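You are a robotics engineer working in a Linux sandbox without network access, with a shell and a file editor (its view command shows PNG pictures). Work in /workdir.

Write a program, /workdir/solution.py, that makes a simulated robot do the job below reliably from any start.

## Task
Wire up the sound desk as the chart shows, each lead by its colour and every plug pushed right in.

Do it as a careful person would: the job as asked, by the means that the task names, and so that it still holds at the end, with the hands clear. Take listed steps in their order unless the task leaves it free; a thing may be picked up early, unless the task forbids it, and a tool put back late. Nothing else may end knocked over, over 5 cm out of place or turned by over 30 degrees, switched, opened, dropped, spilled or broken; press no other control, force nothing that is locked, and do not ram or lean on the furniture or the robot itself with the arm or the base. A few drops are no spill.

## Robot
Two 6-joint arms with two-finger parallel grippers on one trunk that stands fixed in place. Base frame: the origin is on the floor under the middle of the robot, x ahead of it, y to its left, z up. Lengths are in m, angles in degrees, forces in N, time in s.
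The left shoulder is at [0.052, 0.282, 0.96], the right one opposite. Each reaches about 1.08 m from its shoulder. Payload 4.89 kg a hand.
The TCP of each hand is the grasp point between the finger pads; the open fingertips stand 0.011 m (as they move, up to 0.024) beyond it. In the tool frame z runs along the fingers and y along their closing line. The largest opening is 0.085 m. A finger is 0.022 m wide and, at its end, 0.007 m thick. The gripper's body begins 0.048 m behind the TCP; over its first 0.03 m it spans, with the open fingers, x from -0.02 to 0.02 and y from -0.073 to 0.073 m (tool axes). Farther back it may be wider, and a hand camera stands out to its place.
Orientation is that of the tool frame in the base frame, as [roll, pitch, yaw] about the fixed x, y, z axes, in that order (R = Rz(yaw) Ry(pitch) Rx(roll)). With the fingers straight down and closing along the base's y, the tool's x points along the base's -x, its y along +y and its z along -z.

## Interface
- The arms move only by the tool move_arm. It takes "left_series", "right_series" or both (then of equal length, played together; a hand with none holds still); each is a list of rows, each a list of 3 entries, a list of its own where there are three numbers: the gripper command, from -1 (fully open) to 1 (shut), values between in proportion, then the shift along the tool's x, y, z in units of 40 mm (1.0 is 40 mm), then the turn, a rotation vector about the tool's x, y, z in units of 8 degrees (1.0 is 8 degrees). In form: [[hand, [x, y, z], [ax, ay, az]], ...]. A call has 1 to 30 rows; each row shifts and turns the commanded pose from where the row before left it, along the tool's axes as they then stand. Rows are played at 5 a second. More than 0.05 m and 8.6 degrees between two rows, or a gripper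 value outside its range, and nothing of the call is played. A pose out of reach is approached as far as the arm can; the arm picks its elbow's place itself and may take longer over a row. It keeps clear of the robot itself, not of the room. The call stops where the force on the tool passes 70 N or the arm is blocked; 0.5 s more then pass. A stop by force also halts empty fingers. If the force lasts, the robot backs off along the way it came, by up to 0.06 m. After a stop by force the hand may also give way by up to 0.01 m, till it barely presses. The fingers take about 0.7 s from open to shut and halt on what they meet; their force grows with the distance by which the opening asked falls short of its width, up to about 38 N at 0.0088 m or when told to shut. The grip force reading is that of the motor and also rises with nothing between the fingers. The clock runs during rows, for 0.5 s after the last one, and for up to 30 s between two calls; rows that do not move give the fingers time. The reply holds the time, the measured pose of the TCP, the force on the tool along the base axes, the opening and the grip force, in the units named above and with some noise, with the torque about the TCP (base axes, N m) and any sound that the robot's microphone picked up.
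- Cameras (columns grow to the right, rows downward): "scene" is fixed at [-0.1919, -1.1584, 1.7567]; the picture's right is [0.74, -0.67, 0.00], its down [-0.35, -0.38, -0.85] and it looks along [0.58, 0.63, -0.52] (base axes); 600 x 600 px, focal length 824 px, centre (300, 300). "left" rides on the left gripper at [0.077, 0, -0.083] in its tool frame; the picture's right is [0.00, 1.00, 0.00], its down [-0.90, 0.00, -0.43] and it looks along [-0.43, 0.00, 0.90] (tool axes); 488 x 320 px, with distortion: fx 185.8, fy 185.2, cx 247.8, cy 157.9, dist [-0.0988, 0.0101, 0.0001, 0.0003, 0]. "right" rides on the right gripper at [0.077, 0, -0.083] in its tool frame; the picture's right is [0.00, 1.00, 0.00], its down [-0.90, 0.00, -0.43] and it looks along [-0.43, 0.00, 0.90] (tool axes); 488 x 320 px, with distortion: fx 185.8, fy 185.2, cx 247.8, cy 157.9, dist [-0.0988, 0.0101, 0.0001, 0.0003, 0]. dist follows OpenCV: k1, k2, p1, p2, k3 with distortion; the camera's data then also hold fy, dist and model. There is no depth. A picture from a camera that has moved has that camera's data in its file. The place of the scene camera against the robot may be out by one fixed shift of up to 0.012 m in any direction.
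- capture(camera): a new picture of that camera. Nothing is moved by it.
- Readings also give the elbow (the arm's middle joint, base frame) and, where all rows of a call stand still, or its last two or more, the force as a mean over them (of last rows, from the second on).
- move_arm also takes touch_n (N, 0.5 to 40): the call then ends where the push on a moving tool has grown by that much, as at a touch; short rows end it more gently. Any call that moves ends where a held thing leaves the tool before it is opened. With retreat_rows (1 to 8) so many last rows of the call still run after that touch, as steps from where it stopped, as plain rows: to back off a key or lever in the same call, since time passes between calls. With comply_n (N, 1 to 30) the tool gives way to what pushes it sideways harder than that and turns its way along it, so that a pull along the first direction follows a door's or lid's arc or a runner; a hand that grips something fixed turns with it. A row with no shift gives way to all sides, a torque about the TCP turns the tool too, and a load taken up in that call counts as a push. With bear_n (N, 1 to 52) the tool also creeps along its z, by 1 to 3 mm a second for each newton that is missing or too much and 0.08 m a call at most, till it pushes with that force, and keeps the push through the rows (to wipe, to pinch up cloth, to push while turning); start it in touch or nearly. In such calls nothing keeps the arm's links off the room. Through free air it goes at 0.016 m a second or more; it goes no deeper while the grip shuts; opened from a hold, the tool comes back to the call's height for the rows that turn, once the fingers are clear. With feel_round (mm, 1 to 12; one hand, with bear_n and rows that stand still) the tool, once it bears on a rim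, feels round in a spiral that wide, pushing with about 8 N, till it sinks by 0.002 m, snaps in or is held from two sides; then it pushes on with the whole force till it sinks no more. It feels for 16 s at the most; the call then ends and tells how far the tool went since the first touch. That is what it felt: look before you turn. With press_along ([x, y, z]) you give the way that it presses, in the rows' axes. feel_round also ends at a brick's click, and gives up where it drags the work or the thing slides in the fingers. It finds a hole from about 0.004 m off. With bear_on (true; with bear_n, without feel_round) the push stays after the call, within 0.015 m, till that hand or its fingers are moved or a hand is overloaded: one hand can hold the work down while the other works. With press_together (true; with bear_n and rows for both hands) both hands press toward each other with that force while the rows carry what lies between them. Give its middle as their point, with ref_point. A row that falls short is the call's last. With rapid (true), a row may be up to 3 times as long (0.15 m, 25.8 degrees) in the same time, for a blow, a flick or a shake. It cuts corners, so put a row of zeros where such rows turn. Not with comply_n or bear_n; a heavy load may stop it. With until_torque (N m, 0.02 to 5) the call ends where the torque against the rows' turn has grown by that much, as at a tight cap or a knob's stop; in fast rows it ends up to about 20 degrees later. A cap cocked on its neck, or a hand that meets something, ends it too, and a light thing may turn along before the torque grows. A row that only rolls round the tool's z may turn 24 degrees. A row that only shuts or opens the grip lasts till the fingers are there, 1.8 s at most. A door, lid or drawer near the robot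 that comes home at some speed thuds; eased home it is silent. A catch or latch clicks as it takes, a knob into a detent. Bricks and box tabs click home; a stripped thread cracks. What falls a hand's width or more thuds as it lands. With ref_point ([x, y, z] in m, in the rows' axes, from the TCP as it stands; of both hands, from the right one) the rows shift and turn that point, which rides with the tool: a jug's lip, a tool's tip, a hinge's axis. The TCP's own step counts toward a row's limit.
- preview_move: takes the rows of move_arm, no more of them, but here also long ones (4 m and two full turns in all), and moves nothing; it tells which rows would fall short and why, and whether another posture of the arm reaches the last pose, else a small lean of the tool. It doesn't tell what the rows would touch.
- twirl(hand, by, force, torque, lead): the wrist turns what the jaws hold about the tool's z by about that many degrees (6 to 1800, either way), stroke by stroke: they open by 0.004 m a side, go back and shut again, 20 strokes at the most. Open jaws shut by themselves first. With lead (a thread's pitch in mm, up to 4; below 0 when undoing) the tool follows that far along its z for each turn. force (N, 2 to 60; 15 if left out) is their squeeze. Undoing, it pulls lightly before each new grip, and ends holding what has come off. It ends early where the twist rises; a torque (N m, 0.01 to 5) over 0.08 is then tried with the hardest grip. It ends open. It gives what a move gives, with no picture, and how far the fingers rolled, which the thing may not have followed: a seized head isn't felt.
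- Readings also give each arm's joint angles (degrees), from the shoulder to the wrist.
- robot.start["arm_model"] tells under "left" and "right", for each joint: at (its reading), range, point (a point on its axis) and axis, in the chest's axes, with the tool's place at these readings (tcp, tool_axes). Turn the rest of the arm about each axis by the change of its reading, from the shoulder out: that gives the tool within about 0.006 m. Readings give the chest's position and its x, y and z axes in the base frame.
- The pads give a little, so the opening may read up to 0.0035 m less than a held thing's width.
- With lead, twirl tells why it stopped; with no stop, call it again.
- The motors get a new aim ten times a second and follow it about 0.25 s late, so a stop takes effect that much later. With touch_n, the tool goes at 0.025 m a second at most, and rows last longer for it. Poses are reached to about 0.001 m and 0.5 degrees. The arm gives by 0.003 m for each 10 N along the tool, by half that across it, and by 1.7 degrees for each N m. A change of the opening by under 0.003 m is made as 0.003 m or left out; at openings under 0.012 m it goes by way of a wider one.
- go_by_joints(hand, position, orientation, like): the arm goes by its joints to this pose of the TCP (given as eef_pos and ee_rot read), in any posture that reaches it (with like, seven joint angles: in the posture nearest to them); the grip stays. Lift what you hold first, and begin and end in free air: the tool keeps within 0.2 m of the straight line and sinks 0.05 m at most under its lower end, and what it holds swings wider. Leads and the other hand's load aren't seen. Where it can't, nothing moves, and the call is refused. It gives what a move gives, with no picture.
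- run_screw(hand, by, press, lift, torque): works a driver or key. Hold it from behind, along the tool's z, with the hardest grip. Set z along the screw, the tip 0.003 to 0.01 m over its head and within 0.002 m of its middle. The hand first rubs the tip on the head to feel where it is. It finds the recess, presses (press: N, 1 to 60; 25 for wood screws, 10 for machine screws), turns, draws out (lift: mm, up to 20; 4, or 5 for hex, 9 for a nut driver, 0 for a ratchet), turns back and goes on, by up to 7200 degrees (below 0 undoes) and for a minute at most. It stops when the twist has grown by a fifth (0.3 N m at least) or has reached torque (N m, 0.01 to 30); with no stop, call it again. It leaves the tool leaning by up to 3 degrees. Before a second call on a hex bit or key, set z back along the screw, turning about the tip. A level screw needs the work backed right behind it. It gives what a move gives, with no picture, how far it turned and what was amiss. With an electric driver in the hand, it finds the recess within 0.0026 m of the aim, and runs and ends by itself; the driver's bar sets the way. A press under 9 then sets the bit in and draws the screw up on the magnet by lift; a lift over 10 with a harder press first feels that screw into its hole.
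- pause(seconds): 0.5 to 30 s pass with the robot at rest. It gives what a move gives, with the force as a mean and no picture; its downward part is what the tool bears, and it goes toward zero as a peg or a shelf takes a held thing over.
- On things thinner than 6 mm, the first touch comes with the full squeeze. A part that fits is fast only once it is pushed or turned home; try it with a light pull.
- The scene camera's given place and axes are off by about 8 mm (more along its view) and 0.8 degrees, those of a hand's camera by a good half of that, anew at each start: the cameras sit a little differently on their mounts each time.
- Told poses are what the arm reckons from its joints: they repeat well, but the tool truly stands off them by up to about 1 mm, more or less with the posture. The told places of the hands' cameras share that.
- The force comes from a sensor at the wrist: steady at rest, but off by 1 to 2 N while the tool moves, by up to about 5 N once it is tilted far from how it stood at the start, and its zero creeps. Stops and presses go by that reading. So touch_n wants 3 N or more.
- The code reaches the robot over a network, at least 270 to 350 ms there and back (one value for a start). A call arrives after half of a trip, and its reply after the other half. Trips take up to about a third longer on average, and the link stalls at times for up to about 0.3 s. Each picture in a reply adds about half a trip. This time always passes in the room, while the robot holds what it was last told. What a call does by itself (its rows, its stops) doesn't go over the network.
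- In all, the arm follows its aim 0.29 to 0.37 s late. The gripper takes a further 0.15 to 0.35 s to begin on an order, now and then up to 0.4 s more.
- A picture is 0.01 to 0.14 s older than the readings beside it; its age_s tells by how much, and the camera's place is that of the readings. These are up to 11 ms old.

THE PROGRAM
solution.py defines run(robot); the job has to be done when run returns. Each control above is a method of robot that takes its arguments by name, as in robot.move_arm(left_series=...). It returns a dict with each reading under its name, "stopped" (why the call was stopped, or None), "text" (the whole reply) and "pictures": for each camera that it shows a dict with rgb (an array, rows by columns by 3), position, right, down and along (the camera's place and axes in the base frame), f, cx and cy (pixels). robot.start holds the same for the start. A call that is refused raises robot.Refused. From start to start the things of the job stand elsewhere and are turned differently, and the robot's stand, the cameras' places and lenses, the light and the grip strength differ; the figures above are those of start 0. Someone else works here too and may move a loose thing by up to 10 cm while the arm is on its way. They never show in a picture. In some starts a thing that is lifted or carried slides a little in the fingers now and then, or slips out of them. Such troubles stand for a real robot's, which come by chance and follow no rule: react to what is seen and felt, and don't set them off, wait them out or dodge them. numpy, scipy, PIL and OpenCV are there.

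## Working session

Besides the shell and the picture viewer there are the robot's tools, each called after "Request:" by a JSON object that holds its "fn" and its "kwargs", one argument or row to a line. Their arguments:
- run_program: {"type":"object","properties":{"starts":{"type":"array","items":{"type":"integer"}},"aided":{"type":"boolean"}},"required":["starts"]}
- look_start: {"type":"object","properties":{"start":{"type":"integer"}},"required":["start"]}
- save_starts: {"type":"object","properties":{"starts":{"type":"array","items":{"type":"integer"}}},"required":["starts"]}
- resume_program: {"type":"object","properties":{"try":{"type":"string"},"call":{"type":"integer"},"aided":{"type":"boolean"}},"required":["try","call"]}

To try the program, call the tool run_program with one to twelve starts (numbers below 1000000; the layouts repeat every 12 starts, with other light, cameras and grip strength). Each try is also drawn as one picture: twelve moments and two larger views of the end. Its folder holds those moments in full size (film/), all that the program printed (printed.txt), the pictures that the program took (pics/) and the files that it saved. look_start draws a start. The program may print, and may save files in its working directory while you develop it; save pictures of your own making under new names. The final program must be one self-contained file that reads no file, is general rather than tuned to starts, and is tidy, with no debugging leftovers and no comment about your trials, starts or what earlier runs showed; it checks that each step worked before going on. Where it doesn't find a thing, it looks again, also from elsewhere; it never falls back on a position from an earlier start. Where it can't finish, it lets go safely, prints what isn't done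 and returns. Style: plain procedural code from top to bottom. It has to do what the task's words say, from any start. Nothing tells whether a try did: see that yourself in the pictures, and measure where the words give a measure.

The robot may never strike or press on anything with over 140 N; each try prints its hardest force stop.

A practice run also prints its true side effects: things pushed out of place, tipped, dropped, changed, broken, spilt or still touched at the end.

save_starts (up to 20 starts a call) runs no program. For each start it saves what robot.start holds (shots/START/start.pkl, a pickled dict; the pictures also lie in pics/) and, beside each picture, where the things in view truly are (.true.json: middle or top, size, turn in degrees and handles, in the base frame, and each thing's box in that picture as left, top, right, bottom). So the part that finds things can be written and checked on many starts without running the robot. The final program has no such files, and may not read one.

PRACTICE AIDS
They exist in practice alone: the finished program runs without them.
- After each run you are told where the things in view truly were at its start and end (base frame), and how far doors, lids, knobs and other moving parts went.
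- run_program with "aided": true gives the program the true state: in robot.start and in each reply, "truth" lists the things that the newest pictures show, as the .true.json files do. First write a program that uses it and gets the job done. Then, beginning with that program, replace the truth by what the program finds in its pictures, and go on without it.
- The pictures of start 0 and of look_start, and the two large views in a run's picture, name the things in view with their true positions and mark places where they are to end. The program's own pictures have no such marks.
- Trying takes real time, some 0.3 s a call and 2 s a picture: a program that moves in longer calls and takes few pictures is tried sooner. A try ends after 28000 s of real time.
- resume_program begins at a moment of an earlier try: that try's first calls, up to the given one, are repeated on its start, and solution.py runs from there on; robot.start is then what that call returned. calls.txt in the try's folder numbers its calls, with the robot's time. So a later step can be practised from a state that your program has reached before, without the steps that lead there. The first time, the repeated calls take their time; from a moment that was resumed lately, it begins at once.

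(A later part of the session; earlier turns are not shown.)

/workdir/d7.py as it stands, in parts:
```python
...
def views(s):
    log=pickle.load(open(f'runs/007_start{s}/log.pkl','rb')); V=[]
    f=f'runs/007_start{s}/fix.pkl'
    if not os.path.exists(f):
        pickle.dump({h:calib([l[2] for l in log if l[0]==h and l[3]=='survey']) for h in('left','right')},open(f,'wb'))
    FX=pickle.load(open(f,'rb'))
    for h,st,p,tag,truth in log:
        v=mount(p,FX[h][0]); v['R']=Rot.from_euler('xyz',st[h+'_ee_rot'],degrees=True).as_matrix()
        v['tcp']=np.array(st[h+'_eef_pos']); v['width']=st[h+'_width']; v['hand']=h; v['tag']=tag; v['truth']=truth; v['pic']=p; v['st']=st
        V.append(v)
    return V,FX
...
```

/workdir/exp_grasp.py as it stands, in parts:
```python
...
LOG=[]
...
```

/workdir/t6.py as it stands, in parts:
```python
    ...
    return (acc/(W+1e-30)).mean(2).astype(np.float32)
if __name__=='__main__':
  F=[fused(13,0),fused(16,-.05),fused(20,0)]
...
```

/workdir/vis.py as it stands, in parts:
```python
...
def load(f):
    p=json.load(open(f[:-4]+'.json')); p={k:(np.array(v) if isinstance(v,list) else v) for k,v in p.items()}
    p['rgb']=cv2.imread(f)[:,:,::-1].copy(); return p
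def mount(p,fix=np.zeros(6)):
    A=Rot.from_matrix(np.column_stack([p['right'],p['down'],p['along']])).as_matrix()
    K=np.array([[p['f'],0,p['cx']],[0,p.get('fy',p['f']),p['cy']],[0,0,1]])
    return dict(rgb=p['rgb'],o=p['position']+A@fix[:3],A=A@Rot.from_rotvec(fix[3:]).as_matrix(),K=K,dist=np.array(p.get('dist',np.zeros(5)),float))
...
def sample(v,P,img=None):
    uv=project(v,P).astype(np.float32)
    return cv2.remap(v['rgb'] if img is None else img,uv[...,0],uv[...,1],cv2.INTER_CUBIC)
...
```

View /workdir/v/a.png

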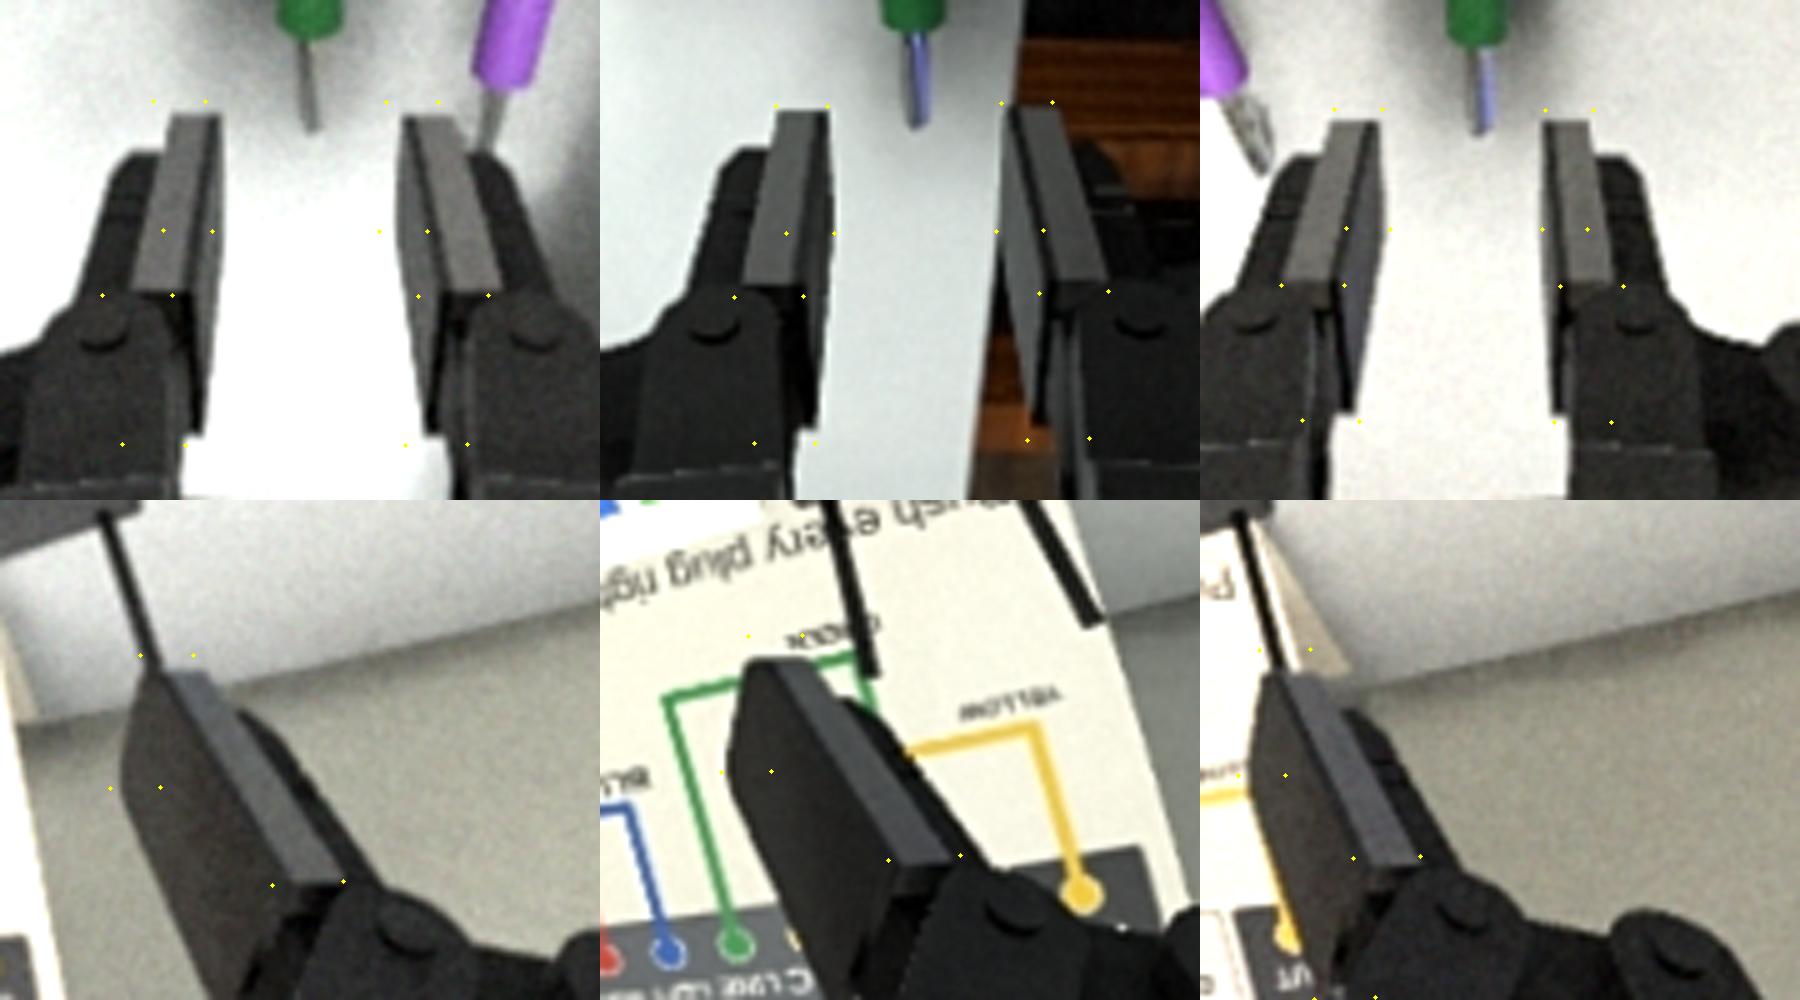

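```bash
cd /workdir
mkdir -p src && cat > src/b_motion.py <<'E'


# ---------------------------------------------------------------- arm geometry
# A pose is [x, y, z, heading, tilt, lean]: the fingers point down and close across the
# heading, tilt turns them forward along it, and lean rolls the hand about it.

def axes_of(pose):
    pose = np.asarray(pose, float)
    angles = np.stack([pose[..., 3], pose[..., 5], 180 - pose[..., 4]], -1)
    return Rotation.from_euler("ZXY", angles, degrees=True).as_matrix()


def pose_of(job, hand):
    turn = Rotation.from_euler("xyz", job["reading"][hand + "_ee_rot"], degrees=True)
    heading, lean, pitch = (turn * Rotation.from_euler("y", np.pi)).as_euler("ZXY", degrees=True)
    return np.r_[job["reading"][hand + "_eef_pos"], heading, -pitch, lean]


def direction(heading):
    angle = np.radians(heading)
    return np.stack([np.cos(angle), np.sin(angle), np.zeros_like(angle)], -1)


def heading_of(vector):
    return np.degrees(np.arctan2(vector[..., 1], vector[..., 0]))


def wrap(angle):
    return (angle + 180) % 360 - 180


def moved(pose, x=0.0, y=0.0, z=0.0):
    return pose + np.array([x, y, z, 0, 0, 0])


def reaches(hand, poses):
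    """Whether the arm gets to each pose with some bend left in its elbow and wrist."""
    poses = np.atleast_2d(poses)
    side, fingers = SIDE[hand], axes_of(poses)[:, :, 2]
    wrist = poses[:, :3] - 0.242 * fingers - [0.06, 0.42 * side, 0.96]
    swing = heading_of(wrist) + side * np.degrees(np.arcsin(0.134 / np.hypot(*wrist[:, :2].T)))
    offset = np.cross(fingers, direction(swing + 90))
    wrist -= 0.1 * offset / np.linalg.norm(offset, axis=1, keepdims=True)
    stretch = np.hypot((wrist * direction(swing)).sum(1), wrist[:, 2])
    return (stretch < 0.803) & (abs(poses[:, 3] - swing) < 165) & (abs(poses[:, 3]) < 172)


def fingertip(opening):
    """How far the fingertips stand beyond the TCP."""
    return 0.024 - 0.013 * (opening / OPEN) ** 2


# ---------------------------------------------------------------- moving

def between(waypoints, step):
    """Poses along the waypoints, at most one row apart."""
    poses = [np.asarray(waypoints[0], float)]
    for goal in waypoints[1:]:
        change = goal - poses[-1]
        count = max(np.linalg.norm(change[:3]) / step, np.linalg.norm(change[3:]) / 7, 1)
        poses += list(np.linspace(poses[-1], goal, int(np.ceil(count)) + 1)[1:])
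    return np.array(poses)


def move(job, paths, step=0.04, rest=0, **options):
    """Play the waypoints of one or both hands; returns why it stopped early, or None."""
    series = {}
    for hand, waypoints in paths.items():
        poses = between([pose_of(job, hand)] + list(waypoints), step)
        axes = axes_of(poses)
        series[hand] = [
            [(axes[i].T @ (poses[i + 1, :3] - poses[i, :3]) / 0.04).tolist(),
             (Rotation.from_matrix(axes[i].T @ axes[i + 1]).as_rotvec(degrees=True) / 8).tolist()]
            for i in range(len(poses) - 1)]
    count = max(len(rows) for rows in series.values()) + rest
    job["heard"] = ""
    for first in range(0, count, 30):
        call = {}
        for hand, rows in series.items():
            rows = rows + [[[0, 0, 0], [0, 0, 0]]] * (count - len(rows))
            grip = 1 - 2 * job["opening"][hand] / OPEN
            call[hand + "_series"] = [[grip] + row for row in rows[first:first + 30]]
        job["reading"] = job["robot"].move_arm(**call, **options)
        job["heard"] += "".join(re.findall("heard:.*", job["reading"]["text"]))
        if job["reading"]["stopped"]:
            return job["reading"]["stopped"]
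    return None


def set_fingers(job, hand, opening):
    """Open or shut the fingers in place; returns the width that they reach."""
    job["opening"][hand] = opening
    move(job, {hand: []}, rest=3)
    return job["reading"][hand + "_width"]
E
(cat <<'E'
import re,pickle
import numpy as np
from scipy.spatial.transform import Rotation
SIDE={'left':1,'right':-1}; OPEN=0.085
E
cat src/b_motion.py; cat <<'E'
def run(robot):
    job=dict(robot=robot,reading=robot.start,opening=dict(left=OPEN,right=OPEN)); LOG=[]
    def both(tag,x,yl,yr,z,hd,t,w):
        job['opening']=dict(left=w,right=w)
        P=dict(left=[np.array([x,yl,z,hd,t,0])],right=[np.array([x,-yr,z,-hd,t,0])])
        if not all(reaches(h,P[h])[0] for h in P): print('reach?',tag)
        s=move(job,P,rest=2)
        if s: print(tag,s[:100])
        for h in P:
            r=robot.capture(camera=h); LOG.append((h,{k:v for k,v in job['reading'].items() if k not in('pictures','truth')},r['pictures'][h],tag,r.get('truth')))
    both('fingers',0.64,0.28,0.28,0.87,0,0,OPEN)
    both('f24',0.64,0.28,0.28,0.87,0,0,0.024)
    both('survey',0.78,0.28,0.0,0.86,0,20,OPEN)
    both('survey',0.78,0.14,0.14,0.86,0,20,OPEN)
    both('survey',0.78,0.0,0.28,0.86,0,20,OPEN)
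    both('survey',0.80,0.27,0.27,0.93,-30,35,OPEN)
    both('survey',0.85,0.14,0.14,0.97,0,52,OPEN)
    both('over',0.755,0.25,0.25,0.97,0,-6,0)
    pickle.dump(LOG,open('log.pkl','wb'))
E
) > solution.py; python3 -c "
from solution import *
for p in [[0.755,y,0.97,0,-6,0] for y in (.08,.15,.2,.25,.3,.42)]+[[.78,0,.86,0,20,0],[.78,-.1,.86,0,20,0],[.825,-.09,.79,0,6,0],[.825,-.11,.79,0,6,0],[.825,-.05,.79,0,6,0]]: print(p,reaches('left',p))
"
```

```text
[0.755, 0.08, 0.97, 0, -6, 0] [ True]
[0.755, 0.15, 0.97, 0, -6, 0] [ True]
[0.755, 0.2, 0.97, 0, -6, 0] [ True]
[0.755, 0.25, 0.97, 0, -6, 0] [ True]
[0.755, 0.3, 0.97, 0, -6, 0] [ True]
[0.755, 0.42, 0.97, 0, -6, 0] [ True]
[0.78, 0, 0.86, 0, 20, 0] [ True]
[0.78, -0.1, 0.86, 0, 20, 0] [ True]
[0.825, -0.09, 0.79, 0, 6, 0] [ True]
[0.825, -0.11, 0.79, 0, 6, 0] [ True]
[0.825, -0.05, 0.79, 0, 6, 0] [ True]
```

Request:
{"fn": "run_program", "kwargs": {
  "starts": [12,13,14,15,16,17,18,19,20,21,22,23],
  "aided": true
}}

```text
start 12: the program ran to its end; ended at 29 s after 24 calls; force stops 0; side effects: none; picture: runs/009_start12/film.png
truly, at the start (base frame, m): yellow lead middle [0.846, -0.263, 0.743]; yellow plug middle [0.831, -0.071, 0.747], turned 5.0 degrees; yellow plug middle [0.858, -0.456, 0.747], turned -177.0 degrees; green lead middle [0.661, 0.204, 0.743]; green plug middle [0.692, 0.394, 0.747], turned -6.0 degrees; green plug middle [0.631, 0.013, 0.747], turned 130.0 degrees; blue lead middle [0.809, 0.229, 0.745]; blue plug middle [0.818, 0.422, 0.747], turned 173.0 degrees; blue plug middle [0.804, 0.036, 0.747], turned -8.0 degrees; red lead middle [0.664, -0.15, 0.743]; red plug middle [0.668, 0.043, 0.747], turned -1.0 degrees; red plug middle [0.659, -0.343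, 0.747], turned 178.0 degrees; purple lead middle [0.806, 0.206, 0.743]; purple plug middle [0.864, 0.389, 0.747], turned -17.0 degrees; purple plug middle [0.748, 0.023, 0.747], turned 165.0 degrees; wireless receiver middle [0.909, 0.239, 0.802], turned -85.0 degrees
truly, at the end (base frame, m): yellow lead middle [0.846, -0.263, 0.743]; yellow plug middle [0.831, -0.071, 0.747], turned 5.0 degrees; yellow plug middle [0.858, -0.456, 0.747], turned -177.0 degrees; green lead middle [0.661, 0.204, 0.743]; green plug middle [0.692, 0.394, 0.747], turned -6.0 degrees; green plug middle [0.631, 0.013, 0.747], turned 130.0 degrees; blue lead middle [0.809, 0.229, 0.745]; blue plug middle [0.818, 0.422, 0.747], turned 173.0 degrees; blue plug middle [0.804, 0.036, 0.747], turned -8.0 degrees; red lead middle [0.664, -0.15, 0.743]; red plug middle [0.668, 0.043, 0.747], turned -1.0 degrees; red plug middle [0.659, -0.343, 0.747], turned 178.0 degrees; purple lead middle [0.806, 0.206, 0.743]; purple plug middle [0.864, 0.389, 0.747], turned -17.0 degrees; purple plug middle [0.748, 0.023, 0.747], turned 165.0 degrees; studio speaker middle [0.918, -0.267, 0.808], turned -94.0 degrees

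start 13: the program ran to its end; ended at 28 s after 24 calls; force stops 0; side effects: none; picture: runs/009_start13/film.png
truly, at the start (base frame, m): yellow lead middle [0.8, -0.255, 0.743]; yellow plug middle [0.805, -0.062, 0.747], turned -1.0 degrees; yellow plug middle [0.792, -0.448, 0.747], turned 178.0 degrees; green lead middle [0.652, 0.196, 0.743]; green plug middle [0.66, 0.389, 0.747], turned 1.0 degrees; green plug middle [0.644, 0.003, 0.747], turned 137.0 degrees; blue lead middle [0.83, 0.16, 0.743]; blue plug middle [0.823, 0.352, 0.747], turned -178.0 degrees; blue plug middle [0.839, -0.033, 0.747], turned 3.0 degrees; red lead middle [0.612, -0.166, 0.743]; red plug middle [0.605, 0.027, 0.747], turned 2.0 degrees; red plug middle [0.617, -0.359, 0.747], turned -179.0 degrees; purple lead middle [0.765, 0.123, 0.743]; purple plug middle [0.771, 0.316, 0.747], turned -1.0 degrees; purple plug middle [0.757, -0.07, 0.747], turned 177.0 degrees; wireless receiver middle [0.92, 0.23, 0.802], turned -90.0 degrees
truly, at the end (base frame, m): yellow lead middle [0.8, -0.255, 0.743]; yellow plug middle [0.805, -0.062, 0.747], turned -1.0 degrees; yellow plug middle [0.792, -0.448, 0.747], turned 178.0 degrees; green lead middle [0.652, 0.196, 0.743]; green plug middle [0.66, 0.389, 0.747], turned 1.0 degrees; green plug middle [0.644, 0.003, 0.747], turned 137.0 degrees; blue lead middle [0.83, 0.16, 0.743]; blue plug middle [0.823, 0.352, 0.747], turned -178.0 degrees; blue plug middle [0.839, -0.033, 0.747], turned 3.0 degrees; red lead middle [0.612, -0.166, 0.743]; red plug middle [0.605, 0.027, 0.747], turned 2.0 degrees; red plug middle [0.617, -0.359, 0.747], turned -179.0 degrees; purple lead middle [0.765, 0.123, 0.743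]; purple plug middle [0.771, 0.316, 0.747], turned -1.0 degrees; purple plug middle [0.757, -0.07, 0.747], turned 177.0 degrees; studio speaker middle [0.92, -0.263, 0.808], turned -90.0 degrees

start 14: the program ran to its end; ended at 29 s after 24 calls; force stops 0; side effects: none; picture: runs/009_start14/film.png
truly, at the start (base frame, m): yellow lead middle [0.856, -0.325, 0.747]; yellow plug middle [0.796, -0.145, 0.747], turned 0.0 degrees; yellow plug middle [0.897, -0.51, 0.747], turned -172.0 degrees; green lead middle [0.721, 0.209, 0.743]; green plug middle [0.724, 0.397, 0.747], turned -170.0 degrees; green plug middle [0.683, 0.022, 0.747], turned -7.0 degrees; blue lead middle [0.841, 0.177, 0.743]; blue plug middle [0.844, 0.37, 0.747], turned 179.0 degrees; blue plug middle [0.84, -0.016, 0.747], turned 0.0 degrees; red lead middle [0.657, -0.234, 0.743]; red plug middle [0.629, -0.042, 0.747], turned 8.0 degrees; red plug middle [0.682, -0.425, 0.747], turned -173.0 degrees; purple lead middle [0.707, 0.21, 0.745]; purple plug middle [0.68, 0.402, 0.747], turned -175.0 degrees; purple plug middle [0.745, 0.021, 0.747], turned 13.0 degrees
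truly, at the end (base frame, m): yellow lead middle [0.856, -0.325, 0.747]; yellow plug middle [0.796, -0.145, 0.747], turned 0.0 degrees; yellow plug middle [0.897, -0.51, 0.747], turned -172.0 degrees; green lead middle [0.721, 0.209, 0.743]; green plug middle [0.724, 0.397, 0.747], turned -170.0 degrees; green plug middle [0.683, 0.022, 0.747], turned -7.0 degrees; blue lead middle [0.841, 0.177, 0.743]; blue plug middle [0.844, 0.37, 0.747], turned 179.0 degrees; blue plug middle [0.84, -0.016, 0.747], turned 0.0 degrees; red lead middle [0.657, -0.234, 0.743]; red plug middle [0.629, -0.042, 0.747], turned 8.0 degrees; red plug middle [0.682, -0.425, 0.747], turned -173.0 degrees; purple lead middle [0.707, 0.21, 0.745]; purple plug middle [0.68, 0.402, 0.747], turned -175.0 degrees; purple plug middle [0.745, 0.021, 0.747], turned 13.0 degrees; studio speaker middle [0.901, -0.265, 0.81], turned -87.0 degrees

start 15: the program ran to its end; ended at 28 s after 24 calls; force stops 0; side effects: none; picture: runs/009_start15/film.png
truly, at the start (base frame, m): yellow lead middle [0.838, -0.174, 0.743]; yellow plug middle [0.789, 0.013, 0.747], turned 15.0 degrees; yellow plug middle [0.884, -0.361, 0.747], turned -166.0 degrees; green lead middle [0.641, 0.235, 0.743]; green plug middle [0.649, 0.428, 0.747], turned 1.0 degrees; green plug middle [0.634, 0.042, 0.747], turned 137.0 degrees; blue lead middle [0.825, 0.33, 0.743]; blue plug middle [0.849, 0.521, 0.747], turned 173.0 degrees; blue plug middle [0.803, 0.138, 0.747], turned -6.0 degrees; red lead middle [0.76, -0.195, 0.743]; red plug middle [0.706, -0.01, 0.747], turned 17.0 degrees; red plug middle [0.812, -0.381, 0.747], turned -165.0 degrees; purple lead middle [0.766, 0.353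, 0.743]; purple plug middle [0.775, 0.546, 0.747], turned -2.0 degrees; purple plug middle [0.756, 0.161, 0.747], turned 177.0 degrees; wireless receiver middle [0.92, 0.33, 0.802], turned -90.0 degrees
truly, at the end (base frame, m): yellow lead middle [0.838, -0.174, 0.743]; yellow plug middle [0.789, 0.013, 0.747], turned 15.0 degrees; yellow plug middle [0.884, -0.361, 0.747], turned -166.0 degrees; green lead middle [0.641, 0.235, 0.743]; green plug middle [0.649, 0.428, 0.747], turned 1.0 degrees; green plug middle [0.634, 0.042, 0.747], turned 137.0 degrees; blue lead middle [0.825, 0.33, 0.743]; blue plug middle [0.849, 0.521, 0.747], turned 173.0 degrees; blue plug middle [0.803, 0.138, 0.747], turned -6.0 degrees; red lead middle [0.76, -0.195, 0.743]; red plug middle [0.706, -0.01, 0.747], turned 17.0 degrees; red plug middle [0.812, -0.381, 0.747], turned -165.0 degrees; purple lead middle [0.766, 0.353, 0.743]; purple plug middle [0.775, 0.546, 0.747], turned -2.0 degrees; purple plug middle [0.756, 0.161, 0.747], turned 177.0 degrees; studio speaker middle [0.913, -0.171, 0.808], turned -90.0 degrees

start 16: the program ran to its end; ended at 27 s after 24 calls; force stops 0; side effects: none; picture: runs/009_start16/film.png
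truly, at the start (base frame, m): yellow lead middle [0.866, -0.37, 0.743]; yellow plug middle [0.828, -0.18, 0.747], turned 12.0 degrees; yellow plug middle [0.903, -0.559, 0.747], turned -169.0 degrees; green lead middle [0.691, 0.147, 0.743]; green plug middle [0.702, 0.339, 0.747], turned 0.0 degrees; green plug middle [0.681, -0.046, 0.747], turned 136.0 degrees; blue lead middle [0.82, 0.155, 0.743]; blue plug middle [0.828, 0.348, 0.747], turned 178.0 degrees; blue plug middle [0.815, -0.037, 0.747], turned -1.0 degrees; red lead middle [0.63, -0.25, 0.743]; red plug middle [0.632, -0.057, 0.747], turned 0.0 degrees; red plug middle [0.626, -0.443, 0.747], turned 179.0 degrees; purple lead middle [0.773, 0.118, 0.743]; purple plug middle [0.764, 0.311, 0.747], turned 3.0 degrees; purple plug middle [0.781, -0.075, 0.747], turned -178.0 degrees; studio speaker middle [0.92, -0.313, 0.808], turned -90.0 degrees
truly, at the end (base frame, m): yellow lead middle [0.866, -0.37, 0.743]; yellow plug middle [0.828, -0.18, 0.747], turned 12.0 degrees; yellow plug middle [0.903, -0.559, 0.747], turned -169.0 degrees; green lead middle [0.691, 0.147, 0.743]; green plug middle [0.702, 0.339, 0.747], turned 0.0 degrees; green plug middle [0.681, -0.046, 0.747], turned 136.0 degrees; blue lead middle [0.82, 0.155, 0.743]; blue plug middle [0.828, 0.348, 0.747], turned 178.0 degrees; blue plug middle [0.815, -0.037, 0.747], turned -1.0 degrees; red lead middle [0.63, -0.25, 0.743]; red plug middle [0.632, -0.057, 0.747], turned 0.0 degrees; red plug middle [0.626, -0.443, 0.747], turned 179.0 degrees; purple lead middle [0.773, 0.118, 0.743]; purple plug middle [0.764, 0.311, 0.747], turned 3.0 degrees; purple plug middle [0.781, -0.075, 0.747], turned -178.0 degrees; studio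 speaker middle [0.92, -0.313, 0.808], turned -90.0 degrees

start 17: the program ran to its end; ended at 28 s after 24 calls; force stops 0; side effects: none; picture: runs/009_start17/film.png
truly, at the start (base frame, m): yellow lead middle [0.806, -0.271, 0.743]; yellow plug middle [0.815, -0.078, 0.747], turned -2.0 degrees; yellow plug middle [0.795, -0.464, 0.747], turned 176.0 degrees; green lead middle [0.667, 0.199, 0.743]; green plug middle [0.688, 0.39, 0.747], turned -3.0 degrees; green plug middle [0.646, 0.007, 0.747], turned 133.0 degrees; blue lead middle [0.82, 0.265, 0.743]; blue plug middle [0.808, 0.458, 0.747], turned -177.0 degrees; blue plug middle [0.833, 0.073, 0.747], turned 4.0 degrees; red lead middle [0.66, -0.257, 0.743]; red plug middle [0.702, -0.068, 0.747], turned -12.0 degrees; red plug middle [0.615, -0.444, 0.747], turned 166.0 degrees; purple lead middle [0.773, 0.207, 0.743]; purple plug middle [0.75, 0.398, 0.747], turned 7.0 degrees; purple plug middle [0.794, 0.015, 0.747], turned -174.0 degrees; studio speaker middle [0.92, -0.263, 0.808], turned -90.0 degrees
truly, at the end (base frame, m): yellow lead middle [0.806, -0.271, 0.743]; yellow plug middle [0.815, -0.078, 0.747], turned -2.0 degrees; yellow plug middle [0.795, -0.464, 0.747], turned 176.0 degrees; green lead middle [0.667, 0.199, 0.743]; green plug middle [0.688, 0.39, 0.747], turned -3.0 degrees; green plug middle [0.646, 0.007, 0.747], turned 133.0 degrees; blue lead middle [0.82, 0.265, 0.743]; blue plug middle [0.808, 0.458, 0.747], turned -177.0 degrees; blue plug middle [0.833, 0.073, 0.747], turned 4.0 degrees; red lead middle [0.66, -0.257, 0.743]; red plug middle [0.702, -0.068, 0.747], turned -12.0 degrees; red plug middle [0.615, -0.444, 0.747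], turned 166.0 degrees; purple lead middle [0.773, 0.207, 0.743]; purple plug middle [0.75, 0.398, 0.747], turned 7.0 degrees; purple plug middle [0.794, 0.015, 0.747], turned -174.0 degrees; studio speaker middle [0.92, -0.263, 0.808], turned -90.0 degrees

start 18: the program ran to its end; ended at 29 s after 24 calls; force stops 0; side effects: none; picture: runs/009_start18/film.png
truly, at the start (base frame, m): yellow lead middle [0.686, -0.129, 0.743]; yellow plug middle [0.721, 0.055, 0.747], turned -23.0 degrees; yellow plug middle [0.703, -0.32, 0.747], turned -172.0 degrees; green lead middle [0.655, 0.143, 0.743]; green plug middle [0.673, 0.335, 0.747], turned -1.0 degrees; green plug middle [0.638, -0.05, 0.747], turned 169.0 degrees; blue lead middle [0.829, 0.222, 0.743]; blue plug middle [0.827, 0.415, 0.747], turned -179.0 degrees; blue plug middle [0.834, 0.029, 0.747], turned 2.0 degrees; red lead middle [0.737, -0.23, 0.743]; red plug middle [0.725, -0.038, 0.747], turned 3.0 degrees; red plug middle [0.746, -0.423, 0.747], turned -178.0 degrees; purple lead middle [0.766, 0.171, 0.743]; purple plug middle [0.744, 0.362, 0.747], turned 7.0 degrees; purple plug middle [0.787, -0.022, 0.747], turned -174.0 degrees; wireless receiver middle [0.92, 0.23, 0.802], turned -90.0 degrees
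truly, at the end (base frame, m): yellow lead middle [0.686, -0.129, 0.743]; yellow plug middle [0.721, 0.055, 0.747], turned -23.0 degrees; yellow plug middle [0.703, -0.32, 0.747], turned -172.0 degrees; green lead middle [0.655, 0.143, 0.743]; green plug middle [0.673, 0.335, 0.747], turned -1.0 degrees; green plug middle [0.638, -0.05, 0.747], turned 169.0 degrees; blue lead middle [0.829, 0.222, 0.743]; blue plug middle [0.827, 0.415, 0.747], turned -179.0 degrees; blue plug middle [0.834, 0.029, 0.747], turned 2.0 degrees; red lead middle [0.737, -0.23, 0.743]; red plug middle [0.725, -0.038, 0.747], turned 3.0 degrees; red plug middle [0.746, -0.423, 0.747], turned -178.0 degrees; purple lead middle [0.766, 0.171, 0.743]; purple plug middle [0.744, 0.362, 0.747], turned 7.0 degrees; purple plug middle [0.787, -0.022, 0.747], turned -174.0 degrees; studio speaker middle [0.918, -0.268, 0.808], turned -87.0 degrees

start 19: the program ran to its end; ended at 28 s after 24 calls; force stops 0; side effects: none; picture: runs/009_start19/film.png
truly, at the start (base frame, m): yellow lead middle [0.791, -0.287, 0.743]; yellow plug middle [0.789, -0.094, 0.747], turned 1.0 degrees; yellow plug middle [0.791, -0.48, 0.747], turned 180.0 degrees; green lead middle [0.688, 0.13, 0.743]; green plug middle [0.71, 0.322, 0.747], turned -4.0 degrees; green plug middle [0.665, -0.061, 0.747], turned 133.0 degrees; blue lead middle [0.845, 0.252, 0.743]; blue plug middle [0.867, 0.444, 0.747], turned 166.0 degrees; blue plug middle [0.844, 0.059, 0.747], turned 5.0 degrees; red lead middle [0.727, -0.217, 0.743]; red plug middle [0.717, -0.024, 0.747], turned 3.0 degrees; red plug middle [0.735, -0.409, 0.747], turned -178.0 degrees; purple lead middle [0.804, 0.092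, 0.743]; purple plug middle [0.779, 0.283, 0.747], turned 7.0 degrees; purple plug middle [0.83, -0.1, 0.747], turned -174.0 degrees; studio speaker middle [0.913, -0.269, 0.808], turned -91.0 degrees
truly, at the end (base frame, m): yellow lead middle [0.791, -0.287, 0.743]; yellow plug middle [0.789, -0.094, 0.747], turned 1.0 degrees; yellow plug middle [0.791, -0.48, 0.747], turned 180.0 degrees; green lead middle [0.688, 0.13, 0.743]; green plug middle [0.71, 0.322, 0.747], turned -4.0 degrees; green plug middle [0.665, -0.061, 0.747], turned 133.0 degrees; blue lead middle [0.845, 0.252, 0.743]; blue plug middle [0.867, 0.444, 0.747], turned 166.0 degrees; blue plug middle [0.844, 0.059, 0.747], turned 5.0 degrees; red lead middle [0.727, -0.217, 0.743]; red plug middle [0.717, -0.024, 0.747], turned 3.0 degrees; red plug middle [0.735, -0.409, 0.747], turned -178.0 degrees; purple lead middle [0.804, 0.092, 0.743]; purple plug middle [0.779, 0.283, 0.747], turned 7.0 degrees; purple plug middle [0.83, -0.1, 0.747], turned -174.0 degrees; studio speaker middle [0.913, -0.269, 0.808], turned -91.0 degrees

start 20: the program ran to its end; ended at 29 s after 24 calls; force stops 0; side effects: none; picture: runs/009_start20/film.png
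truly, at the start (base frame, m): yellow lead middle [0.818, -0.272, 0.743]; yellow plug middle [0.819, -0.079, 0.747], turned 0.0 degrees; yellow plug middle [0.816, -0.465, 0.747], turned 179.0 degrees; green lead middle [0.68, 0.196, 0.743]; green plug middle [0.681, 0.389, 0.747], turned 3.0 degrees; green plug middle [0.679, 0.003, 0.747], turned 139.0 degrees; blue lead middle [0.837, 0.213, 0.743]; blue plug middle [0.857, 0.405, 0.747], turned 174.0 degrees; blue plug middle [0.818, 0.021, 0.747], turned -5.0 degrees; red lead middle [0.714, -0.301, 0.743]; red plug middle [0.755, -0.113, 0.747], turned -12.0 degrees; red plug middle [0.672, -0.49, 0.747], turned 167.0 degrees; purple lead middle [0.747, 0.268, 0.743]; purple plug middle [0.718, 0.459, 0.747], turned 9.0 degrees; purple plug middle [0.773, 0.077, 0.747], turned -172.0 degrees; wireless receiver middle [0.921, 0.24, 0.802], turned -90.0 degrees
truly, at the end (base frame, m): yellow lead middle [0.818, -0.272, 0.743]; yellow plug middle [0.819, -0.079, 0.747], turned 0.0 degrees; yellow plug middle [0.816, -0.465, 0.747], turned 179.0 degrees; green lead middle [0.68, 0.196, 0.743]; green plug middle [0.681, 0.389, 0.747], turned 3.0 degrees; green plug middle [0.679, 0.003, 0.747], turned 139.0 degrees; blue lead middle [0.837, 0.213, 0.743]; blue plug middle [0.857, 0.405, 0.747], turned 174.0 degrees; blue plug middle [0.818, 0.021, 0.747], turned -5.0 degrees; red lead middle [0.714, -0.301, 0.743]; red plug middle [0.755, -0.113, 0.747], turned -12.0 degrees; red plug middle [0.672, -0.49, 0.747], turned 167.0 degrees; purple lead middle [0.747, 0.268, 0.743]; purple plug middle [0.718, 0.459, 0.747], turned 9.0 degrees; purple plug middle [0.773, 0.077, 0.747], turned -172.0 degrees; studio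 speaker middle [0.92, -0.263, 0.808], turned -90.0 degrees

start 21: the program ran to its end; ended at 28 s after 24 calls; force stops 0; side effects: none; picture: runs/009_start21/film.png
truly, at the start (base frame, m): yellow lead middle [0.821, -0.317, 0.743]; yellow plug middle [0.805, -0.124, 0.747], turned 5.0 degrees; yellow plug middle [0.835, -0.509, 0.747], turned -176.0 degrees; green lead middle [0.622, 0.176, 0.743]; green plug middle [0.634, 0.369, 0.747], turned 0.0 degrees; green plug middle [0.61, -0.017, 0.747], turned 136.0 degrees; blue lead middle [0.818, 0.159, 0.743]; blue plug middle [0.822, 0.352, 0.747], turned 178.0 degrees; blue plug middle [0.816, -0.034, 0.747], turned 0.0 degrees; red lead middle [0.738, -0.272, 0.743]; red plug middle [0.71, -0.08, 0.747], turned 9.0 degrees; red plug middle [0.764, -0.463, 0.747], turned -173.0 degrees; purple lead middle [0.841, 0.252, 0.743]; purple plug middle [0.849, 0.445, 0.747], turned -2.0 degrees; purple plug middle [0.833, 0.059, 0.747], turned 177.0 degrees; wireless receiver middle [0.9, 0.234, 0.802], turned -90.0 degrees
truly, at the end (base frame, m): yellow lead middle [0.821, -0.317, 0.743]; yellow plug middle [0.805, -0.124, 0.747], turned 5.0 degrees; yellow plug middle [0.835, -0.509, 0.747], turned -176.0 degrees; green lead middle [0.622, 0.176, 0.743]; green plug middle [0.634, 0.369, 0.747], turned 0.0 degrees; green plug middle [0.61, -0.017, 0.747], turned 136.0 degrees; blue lead middle [0.818, 0.159, 0.743]; blue plug middle [0.822, 0.352, 0.747], turned 178.0 degrees; blue plug middle [0.816, -0.034, 0.747], turned 0.0 degrees; red lead middle [0.738, -0.272, 0.743]; red plug middle [0.71, -0.08, 0.747], turned 9.0 degrees; red plug middle [0.764, -0.463, 0.747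], turned -173.0 degrees; purple lead middle [0.841, 0.252, 0.743]; purple plug middle [0.849, 0.445, 0.747], turned -2.0 degrees; purple plug middle [0.833, 0.059, 0.747], turned 177.0 degrees; studio speaker middle [0.92, -0.263, 0.808], turned -90.0 degrees

start 22: the program ran to its end; ended at 29 s after 24 calls; force stops 0; side effects: none; picture: runs/009_start22/film.png
truly, at the start (base frame, m): yellow lead middle [0.821, -0.163, 0.743]; yellow plug middle [0.786, 0.027, 0.747], turned 11.0 degrees; yellow plug middle [0.853, -0.353, 0.747], turned -171.0 degrees; green lead middle [0.614, 0.224, 0.743]; green plug middle [0.605, 0.417, 0.747], turned 6.0 degrees; green plug middle [0.623, 0.032, 0.747], turned 142.0 degrees; blue lead middle [0.847, 0.328, 0.743]; blue plug middle [0.892, 0.516, 0.747], turned 167.0 degrees; blue plug middle [0.807, 0.139, 0.747], turned -12.0 degrees; red lead middle [0.685, -0.171, 0.743]; red plug middle [0.707, 0.021, 0.747], turned -6.0 degrees; red plug middle [0.662, -0.362, 0.747], turned 173.0 degrees; purple lead middle [0.79, 0.349, 0.743]; purple plug middle [0.823, 0.539, 0.747], turned -10.0 degrees; purple plug middle [0.754, 0.159, 0.747], turned 169.0 degrees; studio speaker middle [0.92, -0.163, 0.808], turned -90.0 degrees
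truly, at the end (base frame, m): yellow lead middle [0.821, -0.163, 0.743]; yellow plug middle [0.786, 0.027, 0.747], turned 11.0 degrees; yellow plug middle [0.853, -0.353, 0.747], turned -171.0 degrees; green lead middle [0.614, 0.224, 0.743]; green plug middle [0.605, 0.417, 0.747], turned 6.0 degrees; green plug middle [0.623, 0.032, 0.747], turned 142.0 degrees; blue lead middle [0.847, 0.328, 0.743]; blue plug middle [0.892, 0.516, 0.747], turned 167.0 degrees; blue plug middle [0.807, 0.139, 0.747], turned -12.0 degrees; red lead middle [0.685, -0.171, 0.743]; red plug middle [0.707, 0.021, 0.747], turned -6.0 degrees; red plug middle [0.662, -0.362, 0.747], turned 173.0 degrees; purple lead middle [0.79, 0.349, 0.743]; purple plug middle [0.823, 0.539, 0.747], turned -10.0 degrees; purple plug middle [0.754, 0.159, 0.747], turned 169.0 degrees; studio speaker middle [0.92, -0.163, 0.808], turned -90.0 degrees

start 23: the program ran to its end; ended at 30 s after 24 calls; force stops 0; side effects: none; picture: runs/009_start23/film.png
truly, at the start (base frame, m): yellow lead middle [0.786, -0.394, 0.743]; yellow plug middle [0.77, -0.201, 0.747], turned 5.0 degrees; yellow plug middle [0.8, -0.586, 0.747], turned -176.0 degrees; green lead middle [0.657, 0.041, 0.743]; green plug middle [0.699, 0.229, 0.747], turned -9.0 degrees; green plug middle [0.615, -0.147, 0.747], turned 127.0 degrees; blue lead middle [0.804, 0.038, 0.743]; blue plug middle [0.802, 0.231, 0.747], turned -180.0 degrees; blue plug middle [0.808, -0.155, 0.747], turned 1.0 degrees; red lead middle [0.701, -0.278, 0.743]; red plug middle [0.71, -0.085, 0.747], turned -2.0 degrees; red plug middle [0.691, -0.47, 0.747], turned 177.0 degrees; purple lead middle [0.764, 0.157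, 0.743]; purple plug middle [0.773, 0.349, 0.747], turned -2.0 degrees; purple plug middle [0.753, -0.036, 0.747], turned 176.0 degrees
truly, at the end (base frame, m): yellow lead middle [0.786, -0.394, 0.743]; yellow plug middle [0.77, -0.201, 0.747], turned 5.0 degrees; yellow plug middle [0.8, -0.586, 0.747], turned -176.0 degrees; green lead middle [0.657, 0.041, 0.743]; green plug middle [0.699, 0.229, 0.747], turned -9.0 degrees; green plug middle [0.615, -0.147, 0.747], turned 127.0 degrees; blue lead middle [0.804, 0.038, 0.743]; blue plug middle [0.802, 0.231, 0.747], turned -180.0 degrees; blue plug middle [0.808, -0.155, 0.747], turned 1.0 degrees; red lead middle [0.701, -0.278, 0.743]; red plug middle [0.71, -0.085, 0.747], turned -2.0 degrees; red plug middle [0.691, -0.47, 0.747], turned 177.0 degrees; purple lead middle [0.764, 0.157, 0.743]; purple plug middle [0.773, 0.349, 0.747], turned -2.0 degrees; purple plug middle [0.753, -0.036, 0.747], turned 176.0 degrees; audio recorder middle [0.92, -0.247, 0.778], turned -90.0 degrees
```

```bash
cd /workdir
cat > t9.py <<'E'
from vis import *
import pickle
np.set_printoptions(linewidth=200,suppress=True,precision=2)
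def load9(s):
    log=pickle.load(open(f'runs/009_start{s}/log.pkl','rb')); FX=pickle.load(open(f'runs/007_start{s}/fix.pkl','rb')); V=[]
    for h,st,p,tag,truth in log:
        v=mount(p,FX[h][0]); v['R']=Rot.from_euler('xyz',st[h+'_ee_rot'],degrees=True).as_matrix()
        v['tcp']=np.array(st[h+'_eef_pos']); v['width']=st[h+'_width']; v['hand']=h; v['tag']=tag; v['truth']=truth; V.append(v)
    return V
def edge(v,a,b,n):
    t=np.linspace(0,1,9)[:,None,None]; d=np.arange(-.006,.006,.0001)
    P=np.array(a)*(1-t)+np.array(b)*t+d[None,:,None]*np.array(n)
    g=sample(v,P@v['R'].T+v['tcp'],cv2.GaussianBlur(v['rgb'].astype(np.float32).max(2),(0,0),.8)); g=np.gradient(cv2.GaussianBlur(g,(9,1),0),axis=1)
    return np.median(d[g.argmax(1)])*1000
if __name__=='__main__':
  out=[];A=[]
  for s in range(12,24):
    V=load9(s)
    for k in (0,1):
        r=[]
        for v in (V[k],V[k+2]):
            w=v['width']/2; tip=0.024-0.013*(w/0.0425)**2
            for sg in (1,-1):
                r+=[edge(v,(.011,sg*(w+.0025),tip-.002),(.011,sg*(w+.0055),tip-.002),(0,0,1))-2,edge(v,(.004,sg*w,tip-.002),(-.007,sg*w,tip-.002),(0,-sg,0)),edge(v,(-.011,sg*w,tip-.008),(-.011,sg*w,tip-.03),(0,-sg,0))]
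        A.append(r)
        if s in(12,13,14,17): print(s,k,V[k]['width'],V[k+2]['width'],np.array(r))
    if s in (12,19,22): out.append(np.hstack([V[0]['rgb'],V[1]['rgb'],V[14]['rgb'],V[12]['rgb']]))
  print(np.mean(A,0),np.std(A,0),sep='\n')
  cv2.imwrite('v/a.png',np.vstack(out)[:,:,::-1])
E
python3 t9.py
```

```text
12 0 0.0851 0.0236 [-5.6 -1.6 -1.8 -5.   2.7  2.4 -4.6 -2.3 -2.4 -4.3  2.4  2.3]
12 1 0.0851 0.0236 [-6.2 -1.2 -1.3 -6.3  2.3  2.3 -5.3 -1.5 -1.7 -5.3  1.6  1.7]
13 0 0.0851 0.0237 [-3.   0.3 -0.9 -3.5  0.8 -0.1 -2.   0.3 -0.2 -1.5  0.  -0.4]
13 1 0.0851 0.0243 [-3.4  0.5 -0.7 -3.3  0.7  0.  -2.  -0.1 -0.7 -2.3  0.2  0.2]
14 0 0.0852 0.0237 [-1.9  0.  -1.6 -2.4  1.3  0.1 -2.1 -0.5 -1.  -1.   0.8  0.4]
14 1 0.0852 0.0237 [-3.5 -0.7 -1.6 -3.7  2.2  1.2 -3.1 -1.2 -1.7 -3.1  1.3  1. ]
17 0 0.0851 0.0239 [-5.   0.2 -0.1 -5.6  0.8  0.5 -4.8 -0.4 -0.3 -5.   0.3  0.3]
17 1 0.0851 0.0244 [-5.3  0.3 -0.3 -5.3  0.7  0.5 -4.1  0.  -0.3 -4.1 -0.1 -0.2]
[-4.25  0.26 -0.42 -4.19  1.01  0.36 -3.38 -0.21 -0.47 -3.39  0.46  0.21]
[1.41 0.8  0.91 1.27 0.86 0.89 1.56 0.86 0.91 1.55 0.89 0.9 ]
```

View /workdir/v/a.png

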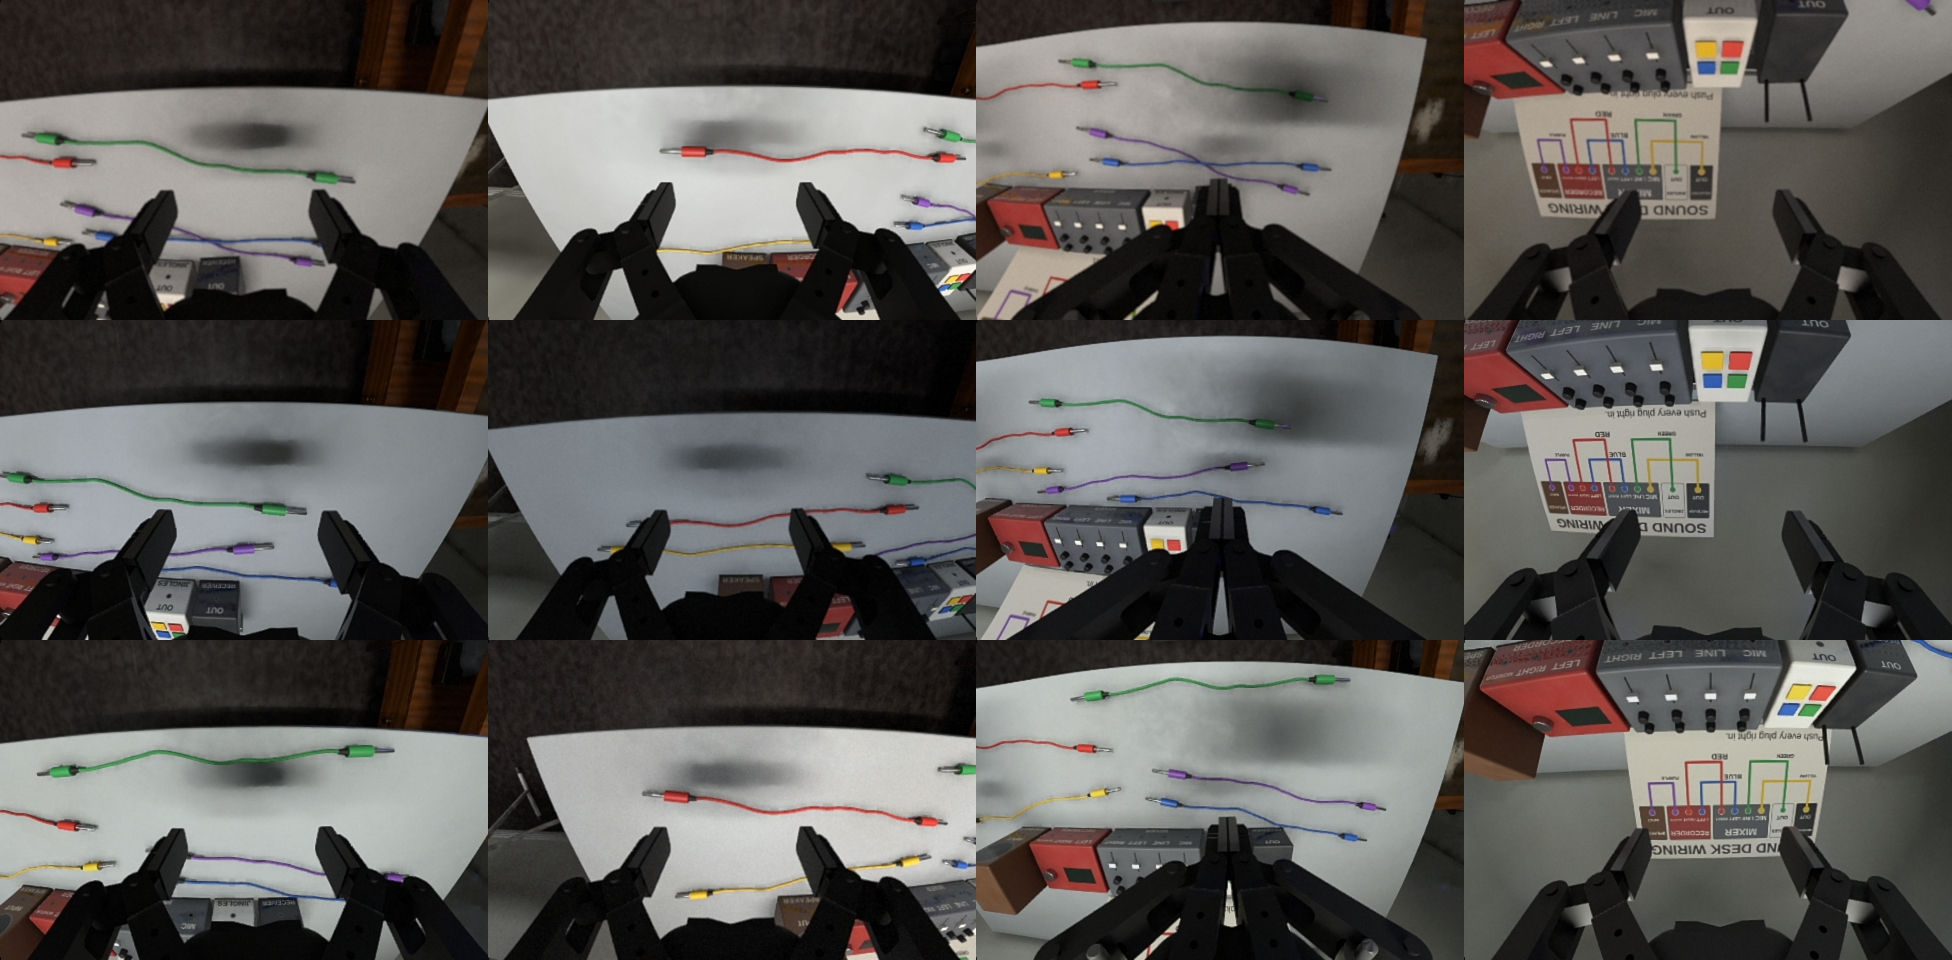

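```bash
cd /workdir && cat > t10.py <<'E'
from vis import *
import pickle
np.set_printoptions(linewidth=200,suppress=True,precision=2)
for s in (14,17):
  for run in ('007','009'):
    log=pickle.load(open(f'runs/{run}_start{s}/log.pkl','rb')); o=[]; px=[]
    for h,st,p,tag,truth in log:
        if h!='left': continue
        v=mount(p); R=Rot.from_euler('xyz',st[h+'_ee_rot'],degrees=True).as_matrix()
        o.append(np.r_[(v['o']-st[h+'_eef_pos'])@R*1000,Rot.from_matrix(R.T@v['A']).as_rotvec(degrees=True)])
        if tag in('above','f24'):
            g=p['rgb'][188:198,215:280].max(2).mean(0); m=np.where(g>(g.max()+g.min())/2)[0]; d=np.gradient(g); px.append((tag,215+d[:33].argmax(),248+d[33:].argmin()))
    o=np.array(o); print(s,run,o.mean(0),o.std(0),px)
    print(o[:4,:3].ravel())
E
python3 t10.py
```

```text
14 007 [ 77.43   0.55 -83.34 -19.99 -19.97  88.35] [0.68 0.63 0.31 0.03 0.05 0.05] [('above', np.int64(232), np.int64(267)), ('above', np.int64(233), np.int64(267))]
[ 77.72   0.53 -82.99  77.86  -0.41 -83.43  77.71   0.26 -83.93  77.52  -0.82 -83.9 ]
14 009 [ 78.07   0.19 -83.51 -19.99 -19.99  88.37] [0.23 0.22 0.38 0.03 0.04 0.02] [('f24', np.int64(233), np.int64(266))]
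[ 78.3    0.2  -83.2   78.2    0.2  -83.1   78.11   0.29 -83.64  78.09   0.29 -83.91]
17 007 [ 76.04  -0.52 -82.21 -20.   -19.99  88.38] [0.58 0.37 0.29 0.04 0.05 0.04] [('above', np.int64(224), np.int64(256)), ('above', np.int64(224), np.int64(256))]
[ 75.68  -0.27 -82.38  75.44   0.   -82.08  76.01  -0.39 -81.67  75.7    0.23 -81.86]
17 009 [ 75.66  -0.37 -82.17 -19.98 -19.98  88.39] [0.11 0.17 0.34 0.02 0.04 0.02] [('f24', np.int64(224), np.int64(256))]
[ 75.84  -0.26 -82.17  75.74  -0.26 -82.27  75.49  -0.41 -82.12  75.6   -0.43 -82.64]
```

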